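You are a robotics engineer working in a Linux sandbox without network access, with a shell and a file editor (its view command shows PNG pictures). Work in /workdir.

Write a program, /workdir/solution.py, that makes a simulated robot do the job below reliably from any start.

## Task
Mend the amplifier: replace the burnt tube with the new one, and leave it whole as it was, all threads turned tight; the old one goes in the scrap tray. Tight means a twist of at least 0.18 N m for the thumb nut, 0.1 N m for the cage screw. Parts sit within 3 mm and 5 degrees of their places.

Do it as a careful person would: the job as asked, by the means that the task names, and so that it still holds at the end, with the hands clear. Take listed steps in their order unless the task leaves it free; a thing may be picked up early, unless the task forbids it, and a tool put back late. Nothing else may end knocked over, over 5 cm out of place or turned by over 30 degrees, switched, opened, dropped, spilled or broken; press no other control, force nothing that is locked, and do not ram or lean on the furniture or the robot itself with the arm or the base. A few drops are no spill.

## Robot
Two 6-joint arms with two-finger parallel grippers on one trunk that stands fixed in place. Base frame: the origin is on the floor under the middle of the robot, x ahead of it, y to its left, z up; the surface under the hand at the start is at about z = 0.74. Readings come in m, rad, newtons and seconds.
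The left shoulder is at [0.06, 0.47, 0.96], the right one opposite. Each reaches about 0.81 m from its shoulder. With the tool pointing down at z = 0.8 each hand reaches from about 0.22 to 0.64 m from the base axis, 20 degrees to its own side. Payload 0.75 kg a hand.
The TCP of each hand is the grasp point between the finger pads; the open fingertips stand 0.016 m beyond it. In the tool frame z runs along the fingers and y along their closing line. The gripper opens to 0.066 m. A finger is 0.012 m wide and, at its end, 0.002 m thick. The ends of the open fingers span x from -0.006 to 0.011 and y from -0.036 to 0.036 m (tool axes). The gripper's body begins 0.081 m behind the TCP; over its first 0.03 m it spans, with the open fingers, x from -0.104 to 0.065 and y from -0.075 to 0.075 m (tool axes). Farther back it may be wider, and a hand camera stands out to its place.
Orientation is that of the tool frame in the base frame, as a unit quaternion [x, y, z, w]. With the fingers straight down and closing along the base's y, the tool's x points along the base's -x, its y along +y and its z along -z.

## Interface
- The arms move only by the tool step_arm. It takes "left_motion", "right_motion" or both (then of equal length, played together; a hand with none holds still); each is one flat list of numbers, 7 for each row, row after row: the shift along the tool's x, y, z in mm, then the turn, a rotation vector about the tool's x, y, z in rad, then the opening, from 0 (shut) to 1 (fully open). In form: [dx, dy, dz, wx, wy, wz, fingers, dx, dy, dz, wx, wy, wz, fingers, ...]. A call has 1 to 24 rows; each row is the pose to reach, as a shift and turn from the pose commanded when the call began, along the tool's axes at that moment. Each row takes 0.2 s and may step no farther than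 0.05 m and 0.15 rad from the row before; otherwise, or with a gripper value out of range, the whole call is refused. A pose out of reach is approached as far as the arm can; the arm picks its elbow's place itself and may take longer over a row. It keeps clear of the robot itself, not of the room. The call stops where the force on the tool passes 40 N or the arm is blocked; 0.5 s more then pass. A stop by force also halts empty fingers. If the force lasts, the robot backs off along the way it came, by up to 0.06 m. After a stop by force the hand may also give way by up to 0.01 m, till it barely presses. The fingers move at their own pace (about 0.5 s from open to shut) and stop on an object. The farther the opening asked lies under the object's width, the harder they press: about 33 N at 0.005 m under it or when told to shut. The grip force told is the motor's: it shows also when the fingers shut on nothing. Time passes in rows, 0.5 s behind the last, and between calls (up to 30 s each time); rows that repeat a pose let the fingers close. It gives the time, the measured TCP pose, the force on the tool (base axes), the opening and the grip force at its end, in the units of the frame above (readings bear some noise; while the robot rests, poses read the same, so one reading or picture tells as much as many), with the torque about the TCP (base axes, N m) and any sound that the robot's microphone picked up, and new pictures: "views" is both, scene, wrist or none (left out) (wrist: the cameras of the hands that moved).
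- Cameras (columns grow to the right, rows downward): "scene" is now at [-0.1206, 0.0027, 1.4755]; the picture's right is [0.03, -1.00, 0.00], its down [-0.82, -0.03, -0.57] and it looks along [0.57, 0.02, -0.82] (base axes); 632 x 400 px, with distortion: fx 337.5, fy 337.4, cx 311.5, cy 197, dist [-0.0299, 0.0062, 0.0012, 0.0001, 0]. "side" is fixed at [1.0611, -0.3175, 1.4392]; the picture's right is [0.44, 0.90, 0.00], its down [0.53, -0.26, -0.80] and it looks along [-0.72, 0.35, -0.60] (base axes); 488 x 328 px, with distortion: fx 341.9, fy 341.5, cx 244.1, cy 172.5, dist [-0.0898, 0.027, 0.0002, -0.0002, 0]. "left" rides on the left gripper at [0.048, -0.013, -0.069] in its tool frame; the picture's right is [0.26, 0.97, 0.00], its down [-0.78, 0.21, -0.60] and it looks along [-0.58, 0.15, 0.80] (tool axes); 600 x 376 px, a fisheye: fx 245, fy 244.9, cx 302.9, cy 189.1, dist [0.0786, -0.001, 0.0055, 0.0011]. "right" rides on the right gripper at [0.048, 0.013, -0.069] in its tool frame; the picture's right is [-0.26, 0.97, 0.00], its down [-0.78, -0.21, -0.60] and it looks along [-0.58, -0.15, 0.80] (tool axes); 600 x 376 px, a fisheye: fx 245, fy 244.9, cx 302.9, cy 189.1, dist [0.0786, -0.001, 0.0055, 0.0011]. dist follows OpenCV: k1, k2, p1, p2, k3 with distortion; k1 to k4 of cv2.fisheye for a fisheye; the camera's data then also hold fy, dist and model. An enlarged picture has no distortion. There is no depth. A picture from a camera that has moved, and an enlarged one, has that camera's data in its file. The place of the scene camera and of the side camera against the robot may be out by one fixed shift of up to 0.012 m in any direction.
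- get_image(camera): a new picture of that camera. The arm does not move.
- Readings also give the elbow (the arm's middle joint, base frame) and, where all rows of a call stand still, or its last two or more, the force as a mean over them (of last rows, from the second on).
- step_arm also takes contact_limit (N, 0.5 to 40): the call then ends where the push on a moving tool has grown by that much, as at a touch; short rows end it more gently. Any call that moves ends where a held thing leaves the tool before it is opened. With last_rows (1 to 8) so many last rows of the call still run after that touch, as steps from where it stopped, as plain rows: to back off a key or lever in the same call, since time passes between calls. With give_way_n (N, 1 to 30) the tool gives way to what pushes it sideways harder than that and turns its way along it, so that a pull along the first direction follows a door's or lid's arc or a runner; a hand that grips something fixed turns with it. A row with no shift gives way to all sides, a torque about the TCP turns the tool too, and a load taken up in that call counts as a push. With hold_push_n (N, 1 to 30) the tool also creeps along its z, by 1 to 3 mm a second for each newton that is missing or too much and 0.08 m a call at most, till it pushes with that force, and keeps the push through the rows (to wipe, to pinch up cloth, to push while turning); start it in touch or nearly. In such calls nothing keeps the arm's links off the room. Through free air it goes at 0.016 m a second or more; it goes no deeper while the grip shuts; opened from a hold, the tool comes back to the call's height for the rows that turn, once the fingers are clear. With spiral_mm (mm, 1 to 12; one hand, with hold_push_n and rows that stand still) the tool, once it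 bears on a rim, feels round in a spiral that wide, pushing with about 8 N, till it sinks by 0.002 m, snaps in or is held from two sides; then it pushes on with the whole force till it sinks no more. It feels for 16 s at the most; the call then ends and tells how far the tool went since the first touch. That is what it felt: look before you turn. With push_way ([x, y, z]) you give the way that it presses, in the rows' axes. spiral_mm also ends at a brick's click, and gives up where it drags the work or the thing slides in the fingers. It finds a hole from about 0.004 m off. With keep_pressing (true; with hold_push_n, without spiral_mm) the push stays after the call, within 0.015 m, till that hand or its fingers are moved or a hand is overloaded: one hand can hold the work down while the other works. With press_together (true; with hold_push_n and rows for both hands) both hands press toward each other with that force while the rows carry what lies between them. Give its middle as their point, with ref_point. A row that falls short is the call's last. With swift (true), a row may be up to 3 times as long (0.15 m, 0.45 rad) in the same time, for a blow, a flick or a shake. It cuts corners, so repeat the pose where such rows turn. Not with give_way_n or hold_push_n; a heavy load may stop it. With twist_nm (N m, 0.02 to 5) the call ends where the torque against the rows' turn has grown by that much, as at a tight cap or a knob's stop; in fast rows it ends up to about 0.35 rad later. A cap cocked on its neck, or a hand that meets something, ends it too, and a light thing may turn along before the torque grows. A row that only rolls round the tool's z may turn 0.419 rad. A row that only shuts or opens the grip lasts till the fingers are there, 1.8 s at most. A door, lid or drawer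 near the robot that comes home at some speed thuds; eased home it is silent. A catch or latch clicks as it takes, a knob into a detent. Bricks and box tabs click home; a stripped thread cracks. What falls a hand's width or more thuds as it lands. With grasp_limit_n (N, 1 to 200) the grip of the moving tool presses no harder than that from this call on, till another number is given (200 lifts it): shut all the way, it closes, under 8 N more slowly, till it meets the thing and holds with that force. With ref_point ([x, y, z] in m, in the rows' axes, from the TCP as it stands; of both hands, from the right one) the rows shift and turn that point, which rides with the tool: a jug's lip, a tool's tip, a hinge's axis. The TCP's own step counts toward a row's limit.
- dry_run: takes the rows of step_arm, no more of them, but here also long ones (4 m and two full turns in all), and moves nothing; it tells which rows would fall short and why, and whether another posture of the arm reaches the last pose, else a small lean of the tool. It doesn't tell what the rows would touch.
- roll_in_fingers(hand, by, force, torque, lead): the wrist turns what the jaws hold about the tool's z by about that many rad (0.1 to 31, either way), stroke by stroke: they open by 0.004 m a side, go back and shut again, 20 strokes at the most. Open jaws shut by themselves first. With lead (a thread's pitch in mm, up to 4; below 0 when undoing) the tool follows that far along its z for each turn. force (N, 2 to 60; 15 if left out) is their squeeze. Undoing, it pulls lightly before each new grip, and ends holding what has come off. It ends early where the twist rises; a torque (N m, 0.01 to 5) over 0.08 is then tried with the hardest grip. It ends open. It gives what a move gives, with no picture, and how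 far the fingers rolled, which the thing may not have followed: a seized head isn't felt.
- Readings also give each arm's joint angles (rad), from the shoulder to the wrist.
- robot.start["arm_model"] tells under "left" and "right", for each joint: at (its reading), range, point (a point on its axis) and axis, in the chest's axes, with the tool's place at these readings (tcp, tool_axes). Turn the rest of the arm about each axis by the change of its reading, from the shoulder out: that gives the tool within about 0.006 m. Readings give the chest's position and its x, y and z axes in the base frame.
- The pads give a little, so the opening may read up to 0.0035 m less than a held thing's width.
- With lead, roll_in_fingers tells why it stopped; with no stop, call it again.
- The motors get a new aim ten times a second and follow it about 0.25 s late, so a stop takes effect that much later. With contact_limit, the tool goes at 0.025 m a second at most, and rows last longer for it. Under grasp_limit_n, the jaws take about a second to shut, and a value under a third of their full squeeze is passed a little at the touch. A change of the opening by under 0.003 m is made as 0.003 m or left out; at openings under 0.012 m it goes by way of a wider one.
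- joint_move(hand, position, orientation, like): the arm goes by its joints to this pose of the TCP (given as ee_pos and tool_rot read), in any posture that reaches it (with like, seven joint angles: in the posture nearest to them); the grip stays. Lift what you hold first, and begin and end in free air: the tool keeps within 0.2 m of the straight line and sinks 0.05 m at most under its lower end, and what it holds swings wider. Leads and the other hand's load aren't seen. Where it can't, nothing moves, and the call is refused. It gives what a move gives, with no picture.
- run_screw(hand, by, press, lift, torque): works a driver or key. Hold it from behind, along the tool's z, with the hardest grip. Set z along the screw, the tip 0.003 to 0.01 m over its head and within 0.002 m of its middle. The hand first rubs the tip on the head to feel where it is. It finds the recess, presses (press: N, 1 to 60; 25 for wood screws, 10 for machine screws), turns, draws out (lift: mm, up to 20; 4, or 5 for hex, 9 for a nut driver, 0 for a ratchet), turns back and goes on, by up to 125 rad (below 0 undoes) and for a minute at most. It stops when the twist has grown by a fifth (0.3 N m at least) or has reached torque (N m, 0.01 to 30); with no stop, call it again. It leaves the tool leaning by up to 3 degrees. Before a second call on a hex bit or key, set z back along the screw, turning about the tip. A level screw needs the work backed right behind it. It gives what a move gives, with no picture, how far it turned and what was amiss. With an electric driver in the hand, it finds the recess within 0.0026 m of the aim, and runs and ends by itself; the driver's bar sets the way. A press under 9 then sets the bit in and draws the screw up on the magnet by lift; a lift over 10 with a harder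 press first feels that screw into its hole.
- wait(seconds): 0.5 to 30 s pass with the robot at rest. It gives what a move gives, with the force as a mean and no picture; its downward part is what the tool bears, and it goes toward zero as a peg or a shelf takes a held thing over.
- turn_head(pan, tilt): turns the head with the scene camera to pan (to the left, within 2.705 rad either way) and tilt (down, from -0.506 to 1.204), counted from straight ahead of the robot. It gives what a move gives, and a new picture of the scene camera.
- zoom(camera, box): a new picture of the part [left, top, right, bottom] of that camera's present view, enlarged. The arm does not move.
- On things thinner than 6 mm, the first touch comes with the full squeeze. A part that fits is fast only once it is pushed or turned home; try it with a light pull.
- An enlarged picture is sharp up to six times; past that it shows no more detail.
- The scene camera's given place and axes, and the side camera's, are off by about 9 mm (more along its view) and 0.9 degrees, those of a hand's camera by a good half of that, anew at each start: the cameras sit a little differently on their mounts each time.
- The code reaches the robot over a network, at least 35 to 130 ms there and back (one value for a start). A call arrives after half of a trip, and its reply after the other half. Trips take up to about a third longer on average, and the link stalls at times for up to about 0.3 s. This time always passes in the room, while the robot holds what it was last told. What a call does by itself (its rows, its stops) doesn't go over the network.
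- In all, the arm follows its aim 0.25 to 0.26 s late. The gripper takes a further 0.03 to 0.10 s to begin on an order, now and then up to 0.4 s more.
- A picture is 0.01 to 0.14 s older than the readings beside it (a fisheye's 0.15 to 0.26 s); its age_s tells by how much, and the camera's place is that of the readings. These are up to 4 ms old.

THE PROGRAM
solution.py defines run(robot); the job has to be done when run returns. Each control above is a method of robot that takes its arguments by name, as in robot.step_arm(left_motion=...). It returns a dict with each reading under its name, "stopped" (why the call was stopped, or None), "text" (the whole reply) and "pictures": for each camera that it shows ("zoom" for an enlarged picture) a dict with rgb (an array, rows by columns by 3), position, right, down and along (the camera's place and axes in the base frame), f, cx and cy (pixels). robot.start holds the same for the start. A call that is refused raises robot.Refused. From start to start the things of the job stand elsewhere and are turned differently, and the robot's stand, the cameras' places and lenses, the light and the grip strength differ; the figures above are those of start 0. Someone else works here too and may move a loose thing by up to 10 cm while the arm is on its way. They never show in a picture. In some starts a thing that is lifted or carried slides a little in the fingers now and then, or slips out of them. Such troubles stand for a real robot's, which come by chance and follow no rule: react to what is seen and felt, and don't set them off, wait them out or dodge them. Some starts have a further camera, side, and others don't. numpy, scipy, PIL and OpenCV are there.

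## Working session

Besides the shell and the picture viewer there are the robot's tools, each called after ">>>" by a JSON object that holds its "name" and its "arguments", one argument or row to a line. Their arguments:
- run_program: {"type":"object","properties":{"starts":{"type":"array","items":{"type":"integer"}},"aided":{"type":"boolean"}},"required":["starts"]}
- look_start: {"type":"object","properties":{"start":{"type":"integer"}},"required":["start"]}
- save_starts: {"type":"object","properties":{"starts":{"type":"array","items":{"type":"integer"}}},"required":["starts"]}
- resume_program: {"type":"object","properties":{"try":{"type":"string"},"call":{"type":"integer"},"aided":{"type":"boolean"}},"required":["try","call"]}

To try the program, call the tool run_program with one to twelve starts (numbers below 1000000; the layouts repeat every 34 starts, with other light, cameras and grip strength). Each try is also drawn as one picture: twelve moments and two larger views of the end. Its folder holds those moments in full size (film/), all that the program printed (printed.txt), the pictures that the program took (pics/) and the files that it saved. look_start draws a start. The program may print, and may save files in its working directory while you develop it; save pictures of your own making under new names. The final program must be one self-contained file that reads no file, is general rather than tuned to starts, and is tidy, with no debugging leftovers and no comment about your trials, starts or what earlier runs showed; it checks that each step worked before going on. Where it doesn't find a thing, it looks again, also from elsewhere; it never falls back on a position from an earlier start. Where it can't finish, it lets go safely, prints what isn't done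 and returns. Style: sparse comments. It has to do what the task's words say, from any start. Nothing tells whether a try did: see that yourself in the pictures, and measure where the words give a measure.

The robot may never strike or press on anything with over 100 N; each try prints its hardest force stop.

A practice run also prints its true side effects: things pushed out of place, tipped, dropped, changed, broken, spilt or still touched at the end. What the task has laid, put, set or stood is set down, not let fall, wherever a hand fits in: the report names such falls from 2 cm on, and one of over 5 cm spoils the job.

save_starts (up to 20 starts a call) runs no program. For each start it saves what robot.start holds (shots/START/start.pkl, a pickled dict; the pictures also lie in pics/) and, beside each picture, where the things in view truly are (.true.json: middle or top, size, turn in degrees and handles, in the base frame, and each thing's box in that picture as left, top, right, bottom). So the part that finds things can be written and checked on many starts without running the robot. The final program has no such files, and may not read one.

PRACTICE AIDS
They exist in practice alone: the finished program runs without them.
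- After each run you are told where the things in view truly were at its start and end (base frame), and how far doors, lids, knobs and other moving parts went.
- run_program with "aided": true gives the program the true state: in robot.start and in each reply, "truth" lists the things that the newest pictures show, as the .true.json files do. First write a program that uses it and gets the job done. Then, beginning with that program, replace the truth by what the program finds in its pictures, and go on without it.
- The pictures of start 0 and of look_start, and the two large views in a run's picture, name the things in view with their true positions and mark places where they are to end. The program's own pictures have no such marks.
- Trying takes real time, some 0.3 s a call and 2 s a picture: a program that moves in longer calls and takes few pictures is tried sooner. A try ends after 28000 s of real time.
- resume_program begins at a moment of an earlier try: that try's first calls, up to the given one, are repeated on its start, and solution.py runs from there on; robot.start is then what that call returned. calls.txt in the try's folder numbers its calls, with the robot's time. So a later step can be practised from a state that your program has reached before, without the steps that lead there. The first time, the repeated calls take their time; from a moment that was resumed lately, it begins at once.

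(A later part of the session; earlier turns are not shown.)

```bash
cd /workdir && ls && wc -l src/*.py dev/*.py && cat src/a_geom.py src/b_arm.py
```

```text
__pycache__
dev
mont.py
old
pics
runs
shots
solution.py
src
start0
v
   256 src/a_geom.py
   369 src/b_arm.py
    76 src/c_calib.py
   121 src/d_fit.py
    84 src/d_parts.py
   117 src/e_find.py
   103 src/f_thread.py
   363 src/g_job.py
    15 dev/aimchk.py
    35 dev/ba.py
   102 dev/base.py
    35 dev/design.py
    85 dev/drv.py
   102 dev/env.py
    26 dev/fit.py
    18 dev/fric.py
    17 dev/fric2.py
    24 dev/lag.py
    13 dev/lay.py
    23 dev/m1.py
     8 dev/p1.py
    19 dev/pk.py
     7 dev/pr.py
    43 dev/sfm.py
     9 dev/t1.py
     7 dev/t_cal.py
    15 dev/tm.py
    10 dev/tm2.py
  2102 total
"""Swap the burnt tube of a caged amplifier with two light arms and their cameras."""
from dataclasses import dataclass
from functools import cached_property

import cv2
import numpy as np
from scipy import ndimage
from scipy.optimize import least_squares
from scipy.spatial.transform import Rotation

MM = 0.001
X, Y, Z = np.eye(3)
DOWN = np.diag([-1.0, 1.0, -1.0])


class Trouble(Exception):
    """A step that did not work."""


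class Lost(Trouble):
    """A held thing is no longer in the fingers."""


# ---------------------------------------------------------------- geometry

def rot(v):
    return cv2.Rodrigues(np.asarray(v, float))[0]


def rotvec(R):
    return Rotation.from_matrix(R).as_rotvec()


def frame(R=np.eye(3), p=(0, 0, 0)):
    M = np.eye(4)
    M[:3, :3], M[:3, 3] = R, p
    return M


def shift(x, y, z):
    return frame(p=(x, y, z))


def inv(M):
    return frame(M[:3, :3].T, -M[:3, :3].T @ M[:3, 3])


def apply(M, points):
    return np.asarray(points, float) @ M[:3, :3].T + M[:3, 3]


def unit(v):
    v = np.asarray(v, float)
    return v / (np.linalg.norm(v, axis=-1, keepdims=True) + 1e-12)


def norm(v):
    return np.linalg.norm(v, axis=-1)


def wrap(angle, period=2 * np.pi):
    return (angle + period / 2) % period - period / 2


def square_up(R):
    u, _, vt = np.linalg.svd(R)
    return u @ vt


def moved(M, step):
    return frame(M[:3, :3], M[:3, 3] + step)


def nudged(M, twist):
    """M shifted by twist[:3] and turned about its own origin by twist[3:], in base axes."""
    return frame(rot(twist[3:]) @ M[:3, :3], M[:3, 3] + twist[:3])


def gap(A, B):
    """The twist that takes A to B."""
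    return np.r_[B[:3, 3] - A[:3, 3], rotvec(B[:3, :3] @ A[:3, :3].T)]


def about(point, turn):
    R = rot(turn)
    return frame(R, point - R @ point)


def swing(a, b):
    """The shortest rotation vector that takes direction a to direction b."""
    a, b = unit(a), unit(b)
    c = np.cross(a, b)
    return unit(c) * np.arctan2(norm(c), a @ b)


def heading(v):
    return np.arctan2(v[1], v[0])


def level(angle):
    return np.array([np.cos(angle), np.sin(angle), 0.0])


def flat_pose(x, y, z, yaw):
    return frame(rot(Z * yaw), (x, y, z))


def down(yaw=0.0, lean=(0, 0, 0)):
    return rot(lean) @ rot(Z * yaw) @ DOWN


def meet(origins, directions):
    """The point nearest to a set of rays."""
    A = np.eye(3) - directions[:, :, None] * directions[:, None, :]
    return np.linalg.solve(A.sum(0) + 1e-9 * np.eye(3), np.einsum('nij,nj->i', A, origins))


# ---------------------------------------------------------------- the hand's shape

OPEN = 0.066
TIP = 0.0162
TIPS = Z * TIP


def finger_section(z, opening):
    """The bounds in x and |y| of a wedge-shaped finger at a tool z."""
    up = TIP - z
    return (-0.0019 - 0.42 * up, 0.0082 + 0.25 * up + 0.3 * np.maximum(up - 0.05, 0),
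            opening / 2 + 0.08 * up, opening / 2 + 0.002 + 0.48 * up)


def in_fingers(points, opening, margin=0.6 * MM):
    x, y, z = np.moveaxis(points, -1, 0)
    back, front, inner, outer = finger_section(z, opening)
    return ((z < TIP + margin) & (x > back - margin) & (x < front + margin)
            & (np.abs(y) > inner - margin) & (np.abs(y) < outer + margin))


def hand_points(opening):
    """Points on the fingers, the camera and the gripper's body, in tool axes."""
    points = []
    for z in np.r_[np.arange(TIP, -0.03, -0.005), np.arange(-0.036, -0.081, -0.011)]:
        back, front, inner, outer = finger_section(z, opening)
        points += [(x, s * y, z) for x in np.linspace(back, front, 5) for y in (inner, (inner + outer) / 2, outer) for s in (1, -1)]
    points += [(x, y, z) for x in np.linspace(-0.104, 0.065, 14) for y in np.linspace(-0.075, 0.075, 13) for z in (-0.081, -0.111)]
    points += [(0.048 + 0.8 * d, y, -0.069 + 0.6 * d) for d in (-0.02, 0, 0.02) for y in np.linspace(-0.033, 0.033, 7)]
    return np.array(points)


def box(pose, size, middle):
    """A box whose size and middle are given in mm in the axes of a pose."""
    return pose @ shift(*np.multiply(middle, MM)), np.multiply(size, MM / 2)


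def clearance(points, boxes):
    nearest = 1.0
    for pose, half in boxes:
        out = np.abs(apply(inv(pose), points)) - half
        nearest = min(nearest, (norm(out.clip(0)) + out.max(1).clip(None, 0)).min())
    return nearest


# ---------------------------------------------------------------- pictures

class View:
    """A picture with its lens; the owner turns the told camera pose into the true one."""

    def __init__(self, picture, owner=None):
        self.rgb = picture['rgb']
        self.size = np.array(self.rgb.shape[1::-1])
        self.focal = np.array([picture['f'], picture.get('fy', picture['f'])])
        self.centre = np.array([picture['cx'], picture['cy']])
        self.model, self.dist = picture.get('model'), picture.get('dist')
        axes = np.array([picture['right'], picture['down'], picture['along']]).T
        self.told = frame(square_up(axes), picture['position'])
        self.owner = owner
        if owner:
            self.joints, self.opening = owner.q.copy(), owner.width
        self.grey = cv2.cvtColor(self.rgb, cv2.COLOR_RGB2GRAY).astype(np.float32)
        self.cache = {}
        self.update()

    def update(self):
        self.pose = self.owner.camera_pose(self) if self.owner else self.told
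        self.eye = self.pose[:3, 3]
        self.tool = self.owner.pose_at(self.joints) if self.owner else None

    def hides(self, points):
        """Which points the camera's own fingers stand in front of."""
        if self.tool is None:
            return np.zeros(len(points), bool)
        eye, points = apply(inv(self.tool), self.eye), apply(inv(self.tool), points)
        way = points - eye
        share = np.minimum(np.linspace(0.03, 0.16, 44) / norm(way)[:, None], 0.99)
        return in_fingers(eye + way[:, None] * share[..., None], self.opening).any(1)

    @cached_property
    def fingers(self):
        """A mask of the pixels that show the camera's own fingers."""
        width, height = self.size
        if self.tool is None:
            return np.zeros((height, width), np.uint8)
        uv = np.stack(np.meshgrid(np.arange(3, width, 6), np.arange(3, height, 6)), -1)
        mask = self.hides(self.eye + self.rays(uv).reshape(-1, 3)).reshape(uv.shape[:2]).astype(np.uint8)
        return cv2.resize(cv2.dilate(mask, np.ones((3, 3))), (width, height), interpolation=cv2.INTER_NEAREST)

    def lens(self, P):
        k = self.dist
        if self.model == 'fisheye':
            r = np.hypot(P[..., 0], P[..., 1]) + 1e-12
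            t = np.arctan2(r, P[..., 2])
            xy = P[..., :2] * (t * np.polyval([*k[::-1], 1], t * t) / r)[..., None]
        else:
            xy = P[..., :2] / np.maximum(P[..., 2:], 1e-4)
            if self.model == 'radial':
                x, y = xy[..., 0], xy[..., 1]
                r2 = np.minimum(x * x + y * y, 2.5)
                s = 1 + r2 * (k[0] + r2 * (k[1] + r2 * k[4]))
                xy = np.stack([x * s + 2 * k[2] * x * y + k[3] * (r2 + 2 * x * x),
                               y * s + k[2] * (r2 + 2 * y * y) + 2 * k[3] * x * y], -1)
        return xy * self.focal + self.centre

    def bearings(self, uv):
        uv = np.asarray(uv, float)
        xy = (uv - self.centre) / self.focal
        if self.model == 'fisheye':
            t = np.linspace(0, 1.7, 600)
            t = np.interp(norm(xy), t * np.polyval([*self.dist[::-1], 1], t * t), t)[..., None]
            return np.concatenate([unit(xy) * np.sin(t), np.cos(t)], -1)
        P = np.concatenate([xy, np.ones_like(xy[..., :1])], -1)
        for _ in range(8 if self.model else 0):
            P[..., :2] += (uv - self.lens(P)) / self.focal
        return unit(P)

    def project(self, points):
        return self.lens((np.asarray(points, float) - self.eye) @ self.pose[:3, :3])

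    def rays(self, uv):
        return self.bearings(uv) @ self.pose[:3, :3].T

    def on_plane(self, uv, z):
        d = self.rays(uv)
        return self.eye + d * ((z - self.eye[2]) / d[..., 2:])

    def inside(self, uv, margin=2):
        ok = np.all((uv >= margin) & (uv <= self.size - 1 - margin), axis=-1)
        if self.model == 'fisheye':
            ok &= norm(uv - self.centre) < 0.49 * self.size[0] - margin
        return ok

    def sample(self, image, uv):
        flat = np.asarray(uv, np.float32).reshape(-1, 2)
        count = len(flat)
        flat = np.concatenate([flat, np.zeros((-count % 512 + 512, 2), np.float32)]).reshape(-1, 512, 2)
        out = cv2.remap(image, flat, None, cv2.INTER_LINEAR, borderMode=cv2.BORDER_REPLICATE)
        return out.reshape(-1, *image.shape[2:])[:count].reshape(*np.shape(uv)[:-1], *image.shape[2:])


# ---------------------------------------------------------------- arms

JOINTS = [0, 1, 3, 4, 5, 6]
BAND = np.array([2.2, 15.5, 6.5, 2.0, 3.0, 2.5]) * MM       # half the dead band of each joint, rad
STIFFNESS = np.array([52.0, 125.0, 220.0, 20.0, 55.0, 10.0])  # N m per rad


class Chain:
    """Kinematics of one arm."""

    def __init__(self, start, side):
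        model = start['arm_model'][side]
        chest = frame(np.array(start['chest axes']).T, start['chest position'])
        self.zero = np.array(model['at'])[JOINTS]
        self.points = apply(chest, np.array(model['point'])[JOINTS])
        self.axes = unit(np.array(model['axis'])[JOINTS] @ chest[:3, :3].T)
        self.tool = chest @ frame(square_up(np.array(model['tool_axes']).T), model['tcp'])
        self.low, self.high = np.array(model['range'])[JOINTS].T
        upper, fore = self.points[2] - self.points[1], self.points[4] - self.points[2]
        self.straight = self.zero[2] - swing(upper, fore) @ self.axes[2]
        self.spin = np.sign(self.axes[5] @ self.tool[:3, 2])

    def links(self, q):
        M, points, axes = np.eye(4), [], []
        for point, axis, turn in zip(self.points, self.axes, q - self.zero):
            points.append(apply(M, point))
            axes.append(M[:3, :3] @ axis)
            M = M @ about(point, axis * turn)
        return M @ self.tool, np.array(points), np.array(axes)

    def forward(self, q):
        return self.links(q)[0]

    def jacobian(self, q):
        M, points, axes = self.links(q)
        return M, np.vstack([np.cross(axes, M[:3, 3] - points).T, axes.T])

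    def solve(self, pose, q):
        q = np.array(q, float)
        for _ in range(40):
            M, J = self.jacobian(q)
            error = gap(M, pose)
            if np.abs(error).max() < 1e-6:
                return q
            step = np.linalg.solve(J.T @ J + 1e-6 * np.eye(6), J.T @ error)
            q += step / max(1, np.abs(step).max() / 0.3)
            q[2] = max(q[2], self.straight + 0.02)
        return None

    def guess(self, pose):
        """Joints for a pose, elbow up and wrist bent down; None if out of reach."""
        _, points, _ = self.links(self.zero)
        wrist = apply(pose, apply(inv(self.tool), points[4]))
        q = np.array([self.zero[0], 0.3, 1.2, 0.0, 1.4, 0.0])
        q[0] += wrap(heading(wrist - points[1]) - heading(points[4] - points[1])) * self.axes[0, 2]
        M = self.forward(q)
        tilt = rot(swing(M[:3, 2], pose[:3, 2])) @ M[:3, :3]
        q[5] = rotvec(pose[:3, :3] @ tilt.T) @ pose[:3, 2] * self.spin
        q = self.solve(pose, q)
        if q is not None:
            q[5] = wrap(q[5])
        return q

    def margin(self, q):
        if q is None:
            return -1.0
        return min((q - self.low).min(), (self.high - q).min(), q[2] - self.straight - 0.12, q[4] - 0.2)


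class Arm:
    """One arm. Joint values are those that are read; poses are true ones."""

    def __init__(self, cell, side):
        self.cell, self.side = cell, side
        self.sign = 1 if side == 'left' else -1
        self.chain = Chain(cell.robot.start, side)
        self.errors = np.zeros(12)
        self.grip, self.held = 1.0, None
        self.load, self.bias, self.lead = np.zeros(3), np.zeros(3), np.zeros(6)
        self.read(cell.robot.start)
        self.aim, self.adrift = self.q.copy(), True
        self.lens = View(cell.robot.start['pictures'][side])
        self.eye = inv(self.chain.tool) @ self.lens.told

    def read(self, reply):
        get = lambda name: np.array(reply[f'{self.side}_{name}'], float)
        q = get('joint angles')[JOINTS]
        M, J = self.chain.jacobian(q)
        told = frame(Rotation.from_quat(get('tool_rot')).as_matrix(), get('ee_pos'))
        weight = np.array([1 / 0.0001] * 3 + [1 / 0.0007] * 3)
        A = np.vstack([J * weight[:, None], np.eye(6) / 0.0008])
        self.q = q + np.linalg.lstsq(A, np.r_[gap(M, told) * weight, np.zeros(6)], rcond=None)[0]
        self.width, self.squeeze = float(get('gripper_width')), float(get('grip_force'))
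        self.force, self.moment = get('ft_force'), get('moment')

    def pose_at(self, q):
        return self.chain.forward(q + self.errors[:6])

    @property
    def pose(self):
        return self.pose_at(self.q)

    @property
    def mount(self):
        return self.eye @ frame(rot(self.errors[9:]), self.errors[6:9])

    def camera_pose(self, view):
        correction = self.pose_at(view.joints) @ inv(self.chain.forward(view.joints))
        return correction @ view.told @ frame(rot(self.errors[9:]), self.errors[6:9])

    def joints_for(self, pose, near=None):
        q = self.chain.guess(pose) if near is None else self.chain.solve(pose, near + self.errors[:6])
        return None if q is None else q - self.errors[:6]

    def reaches(self, pose, margin=0.1):
        return self.chain.margin(self.joints_for(pose)) > margin

    def allowed(self, pose):
        """Whether the robot lets the hand down to a pose, or would meet itself there."""
        high, low = (self.joints_for(M) for M in (self.raised(pose, 0.15), moved(pose, (-0.004, 0, -0.008))))
        if high is None or low is None:
            return False
        path = [*np.linspace(self.aim, high, 9)[1:], *np.linspace(high, low, 4)[1:]]
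        return 'would meet' not in self.cell.call('dry_run', **{f'{self.side}_motion': self.rows(path, 0.8)})['text']

    def leaned(self, pose, margin=0.24):
        """The pose, leaning about its fingertips as little as brings it into reach."""
        tips = apply(pose, TIPS)
        away = np.cross(-Z, unit((tips - self.chain.points[1]) * [1, 1, 0]))

        def works(lean):
            q = self.joints_for(about(tips, away * lean) @ pose)
            return q is not None and q[2] - self.chain.straight > 0.12 + margin

        low, high = 0.0, 0.0 if works(0) else 1.0
        while high - low > 0.003:
            low, high = (low, (low + high) / 2) if works((low + high) / 2) else ((low + high) / 2, high)
        return about(tips, away * high) @ pose

    def raised(self, pose, height):
        return self.leaned(moved(pose, Z * height), 0.1)

    def over(self, tips, roll):
        """An upright hand with its fingertips at a point and its last joint at roll."""
        return self.rolled(self.leaned(frame(DOWN, tips + TIPS)), roll)

    def rolled(self, pose, roll):
        """The pose turned about its z so that the last joint stands at roll."""
        q = self.joints_for(pose)
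        if q is None:
            raise Trouble(f'the {self.side} hand cannot reach {pose[:3, 3].round(3)}')
        return self.pose_at(np.r_[q[:5], roll])

    def rolling(self, aim, to, step=0.41):
        return [np.r_[aim[:5], t] for t in np.linspace(aim[5], to, int(abs(to - aim[5]) / step) + 2)[1:]]

    def roll(self, to, step=0.41, **options):
        return self.cell.play({self: self.rolling(self.aim, to, step)}, **options)

    def rows(self, aims, grips):
        back, out = inv(self.chain.forward(self.aim)), []
        for q, grip in zip(aims, np.broadcast_to(grips, len(aims))):
            M = back @ self.chain.forward(q)
            out += [*(M[:3, 3] / MM), *rotvec(M[:3, :3]), grip]
        return [float(v) for v in out]

    def sag(self, q, load=None, point=(0, 0, 0)):
        """How far the aim lies off the joints at rest while the tool exerts a force."""
        M, points, axes = self.chain.links(q + self.errors[:6])
        hand = (points[4] + M[:3, 3]) / 2
        lever = lambda j, at: np.cross(at - points[j], -Z) @ axes[j]
        sag = -np.array([0, 0.033 * (lever(1, points[2]) + lever(1, hand)), 0.02 * lever(2, hand),
                         0.06 * lever(3, hand), 0.03 * lever(4, hand), 0])
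        load = self.load if load is None else self.load + load
        return sag + np.cross(axes, apply(M, point) - points) @ load / STIFFNESS

    def led(self, path, load=None):
        """Aims that lead the joints along a path through their friction."""
        aims, last, lead = [], self.q, np.clip(self.aim - self.q - self.sag(self.q), -BAND, BAND)
        for q in path:
            lead = np.clip(lead + 4 * (q - last), -BAND, BAND)
            aims.append(q + self.sag(q, load) + lead)
            last = q
        return aims

    def need(self, pose):
        q = self.joints_for(pose)
        if self.chain.margin(q) < 0:
            raise Trouble(f'the {self.side} hand cannot reach {pose[:3, 3].round(3)}')
        return q

    def above(self, pose, height, point=TIPS):
        """The pose with a point of the tool raised, leaning a little so that shoulder and elbow both rise."""
        q, goal = self.need(pose), apply(pose, point) + Z * height
        tangent = unit(np.cross(Z, goal - self.chain.points[1]))
        axes = np.array([Z, np.cross(tangent, Z)])
        q[2] = max(q[2] - 1.5 * height, min(q[2], self.chain.straight + 0.2))
        for _ in range(4):
            M, J = self.chain.jacobian(q + self.errors[:6])
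            J[:3] += np.cross(J[3:].T, M[:3, :3] @ point).T
            error = np.r_[goal - apply(M, point), axes @ gap(M, pose)[3:]]
            q[[0, 1, 3, 4, 5]] += np.linalg.solve(np.vstack([J[:3], axes @ J[3:]])[:, [0, 1, 3, 4, 5]], error)
        return self.pose_at(q)

    def aim_for(self, pose):
        q = self.need(moved(pose, self.bias))
        return q + self.sag(q) + self.lead

    def place(self, pose, point=TIPS, height=0.014):
        """Come down to a pose from a little way up, each joint from a fixed side, and learn from the miss."""
        if self.adrift:
            self.go(self.above(self.pose, height, point))
            self.cell.anchor(self, self.q + self.sag(self.q))
        run = self.need(self.above(pose, height, point)) - self.need(pose)
        J = self.chain.jacobian(self.q)[1]
        run[[0, 3]] += np.where(np.abs(run[[0, 3]]) < 0.004, [0.005, -0.005 * np.sign(J[:3, 0] @ J[:3, 3])], 0)
        self.lead = np.clip(-4 * run, -BAND, BAND)
        goal = self.aim_for(pose)
        start = goal + run - 2 * self.lead
        path = self.between(self.aim, np.r_[start[:5], self.aim[5]])
        path += [path[-1]] + self.rolling(path[-1], start[5])
        self.cell.drive({self: path + self.between(start, goal, 0.02)}, hold=1)
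        miss = apply(pose, point) - apply(self.pose, point)
        self.bias = np.clip(self.bias + miss * np.interp(np.abs(miss), [0.5 * MM, 2 * MM], [0.4, 0.9]), -0.015, 0.015)
        return miss

    def hover(self, pose, height=0.0, point=TIPS, within=0.9 * MM, upright=0.6):
        """Place the hand till the miss is small; upright is the weight of a miss in height."""
        last = 0.0
        for _ in range(7):
            miss = self.place(self.above(pose, height, point), point)
            rests = max(miss[2], last) < -MM and abs(miss[2] - last) < 0.3 * MM
            if rests or norm(miss * [1, 1, upright]) < within:
                return
            last = miss[2]

    def lower(self, pose, beyond=0.0, point=TIPS, step=3 * MM):
        """Go on down from a hover, aiming beyond a pose; tells how far above the pose the hand has stayed."""
        self.cell.drive({self: self.between(self.aim, self.aim_for(self.above(pose, -beyond, point)), step)}, hold=1)
        return self.height(point) - apply(pose, point)[2]

    def feel_in(self, force=8):
        """Press down and feel round in a spiral till the held thing sinks."""
        self.cell.play({self: [self.aim] * 2}, hold_push_n=force, spiral_mm=4, push_way=(-self.pose[2, :3]).tolist())
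        self.aim, self.adrift = self.q.copy(), True

    def height(self, point=TIPS):
        return apply(self.pose, point)[2]

    def bear(self, force, point=TIPS):
        """The aim at which the hand stays where it is and pushes down with a force (up, below zero)."""
        way = -np.sign(self.chain.jacobian(self.q)[1][2]) * [0, 1, 1, 0, 0, 0]
        return self.q + self.sag(self.q, -Z * force, point) + way * BAND * np.clip(force / 2, -1, 1)

    def push(self, force, point=TIPS, hold=0):
        self.cell.drive({self: self.between(self.aim, self.bear(force, point), 0.008, 0.04)}, hold=hold)

    def route(self, *poses, step=0.03, turn=0.12):
        path, last = [], self.q
        for pose in poses:
            q = self.need(pose)
            path += self.between(last, q, step, turn)
            last = q
        path = self.led(path)
        return self.between(self.aim, path[0], 0.035, 0.13) + path[1:]

    def go(self, *poses, step=0.03, hold=0):
        self.cell.drive({self: self.route(*poses, step=step)}, hold=hold)

    def travel(self, pose, over, step=0.03, hold=0):
        """Up, across with the fingertips no lower than over, and down."""
        stops = [self.raised(M, over - apply(M, TIPS)[2]) for M in (self.pose, pose) if apply(M, TIPS)[2] < over - 0.003]
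        if self.adrift:
            if self.height() < over - 0.003:
                self.go(stops.pop(0), step=step)
            self.cell.anchor(self, self.q + self.sag(self.q))
        if norm((pose - self.pose)[:3, 3]) > 0.1:
            self.bias = np.zeros(3)
        self.go(*stops, pose, step=step, hold=hold)

    def set_grip(self, width, hold=0, **options):
        self.grip = float(np.clip(width / OPEN, 0, 1))
        return self.cell.play({self: [self.aim]}, hold=hold, **options)

    def let_go(self, opening, height=0.04):
        self.load, self.held = np.zeros(3), None
        self.set_grip(opening)
        self.go(self.above(self.pose, height), step=0.012)

    def holds(self, width):
        """Whether the fingers are shut on something of about that width."""
        return self.squeeze > 5 and width - 4 * MM < self.width < width + 2 * MM

    def between(self, a, b, step=0.03, turn=0.12):
        """Joint values along the straight line from joints a to joints b."""
        A, B = self.chain.forward(a), self.chain.forward(b)
        count = max(norm(B[:3, 3] - A[:3, 3]) / step, np.abs(b - a).max() / turn, 1)
        while True:
            path, last = [], A
            for t in np.linspace(0, 1, int(np.ceil(count)) + 1)[1:]:
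                q = a + (b - a) * t
                line = frame(self.chain.forward(q)[:3, :3], A[:3, 3] + (B[:3, 3] - A[:3, 3]) * t)
                exact = self.chain.solve(line, q)
                path.append(exact if self.chain.margin(exact) > 0 else q)
            poses = [A] + [self.chain.forward(q) for q in path]
            steps = np.array([gap(P, Q) for P, Q in zip(poses, poses[1:])])
            if norm(steps[:, :3]).max() < 0.04 and norm(steps[:, 3:]).max() < 0.135:
                return path
            count *= 1.25


class Cell:
    """The robot: both arms and the head camera."""

    def __init__(self, robot):
        self.robot, self.reply, self.cut = robot, robot.start, None
        self.arms = self.left, self.right = Arm(self, 'left'), Arm(self, 'right')
        self.head = View(robot.start['pictures']['scene'])

    def call(self, name, **arguments):
        reply = getattr(self.robot, name)(**arguments)
        if 'left_ee_pos' in reply:
            self.reply = reply
            for arm in self.arms:
                arm.read(reply)
        return reply

    def play(self, paths, hold=0, **options):
        """Send joint aims to one or both arms."""
        length = max(len(p) for p in paths.values()) + hold
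        paths = {arm: list(p) + [p[-1]] * (length - len(p)) for arm, p in paths.items()}
        for i in range(0, length, 24):
            rows = {f'{arm.side}_motion': arm.rows(p[i:i + 24], arm.grip) for arm, p in paths.items()}
            reply = self.call('step_arm', **rows, **options)
            self.cut = reply['stopped'] or ('out of reach' if 'out of reach' in reply['text'] else None)
            for arm, p in paths.items():
                arm.aim = arm.q.copy() if self.cut else p[i:i + 24][-1].copy()
                arm.adrift |= bool(self.cut)
            if self.cut:
                break
        return reply

    def drive(self, paths, hold=0):
        """Play aims that have to be followed to their end."""
        self.play(paths, hold)
        if self.cut:
            raise (Lost if 'left the tool' in self.cut else Trouble)(self.cut.split(';')[0])

    def anchor(self, arm, q):
        """Give the arm an absolute aim, so that the aim is known again."""
        M = arm.chain.forward(q)
        self.call('joint_move', hand=arm.side, position=M[:3, 3].tolist(),
                  orientation=Rotation.from_matrix(M[:3, :3]).as_quat().tolist(), like=np.insert(q, 2, 0).tolist())
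        arm.aim, arm.adrift = q.copy(), False

    def look(self, arm):
        return View(self.call('get_image', camera=arm.side)['pictures'][arm.side], arm)

    def zoom(self, arm, points, radius=0.0):
        """An enlarged picture, by a hand or else by the head, that holds balls of a radius round the points."""
        lens, eye, camera = (arm.lens, arm.pose @ arm.mount, arm.side) if arm else (self.head, self.head.pose, 'scene')
        points = np.atleast_2d(points)[:, None] + radius * np.vstack([eye[:3, :2].T, -eye[:3, :2].T])
        uv = lens.lens(apply(inv(eye), points.reshape(-1, 3)))
        low, high = np.clip(uv.min(0), 0, lens.size - 30), np.clip(uv.max(0), 30, lens.size)
        high = np.maximum(high, low + 30)
        reply = self.call('zoom', camera=camera, box=[int(v) for v in (*low, *high)])
        return View(reply['pictures']['zoom'], arm)
```

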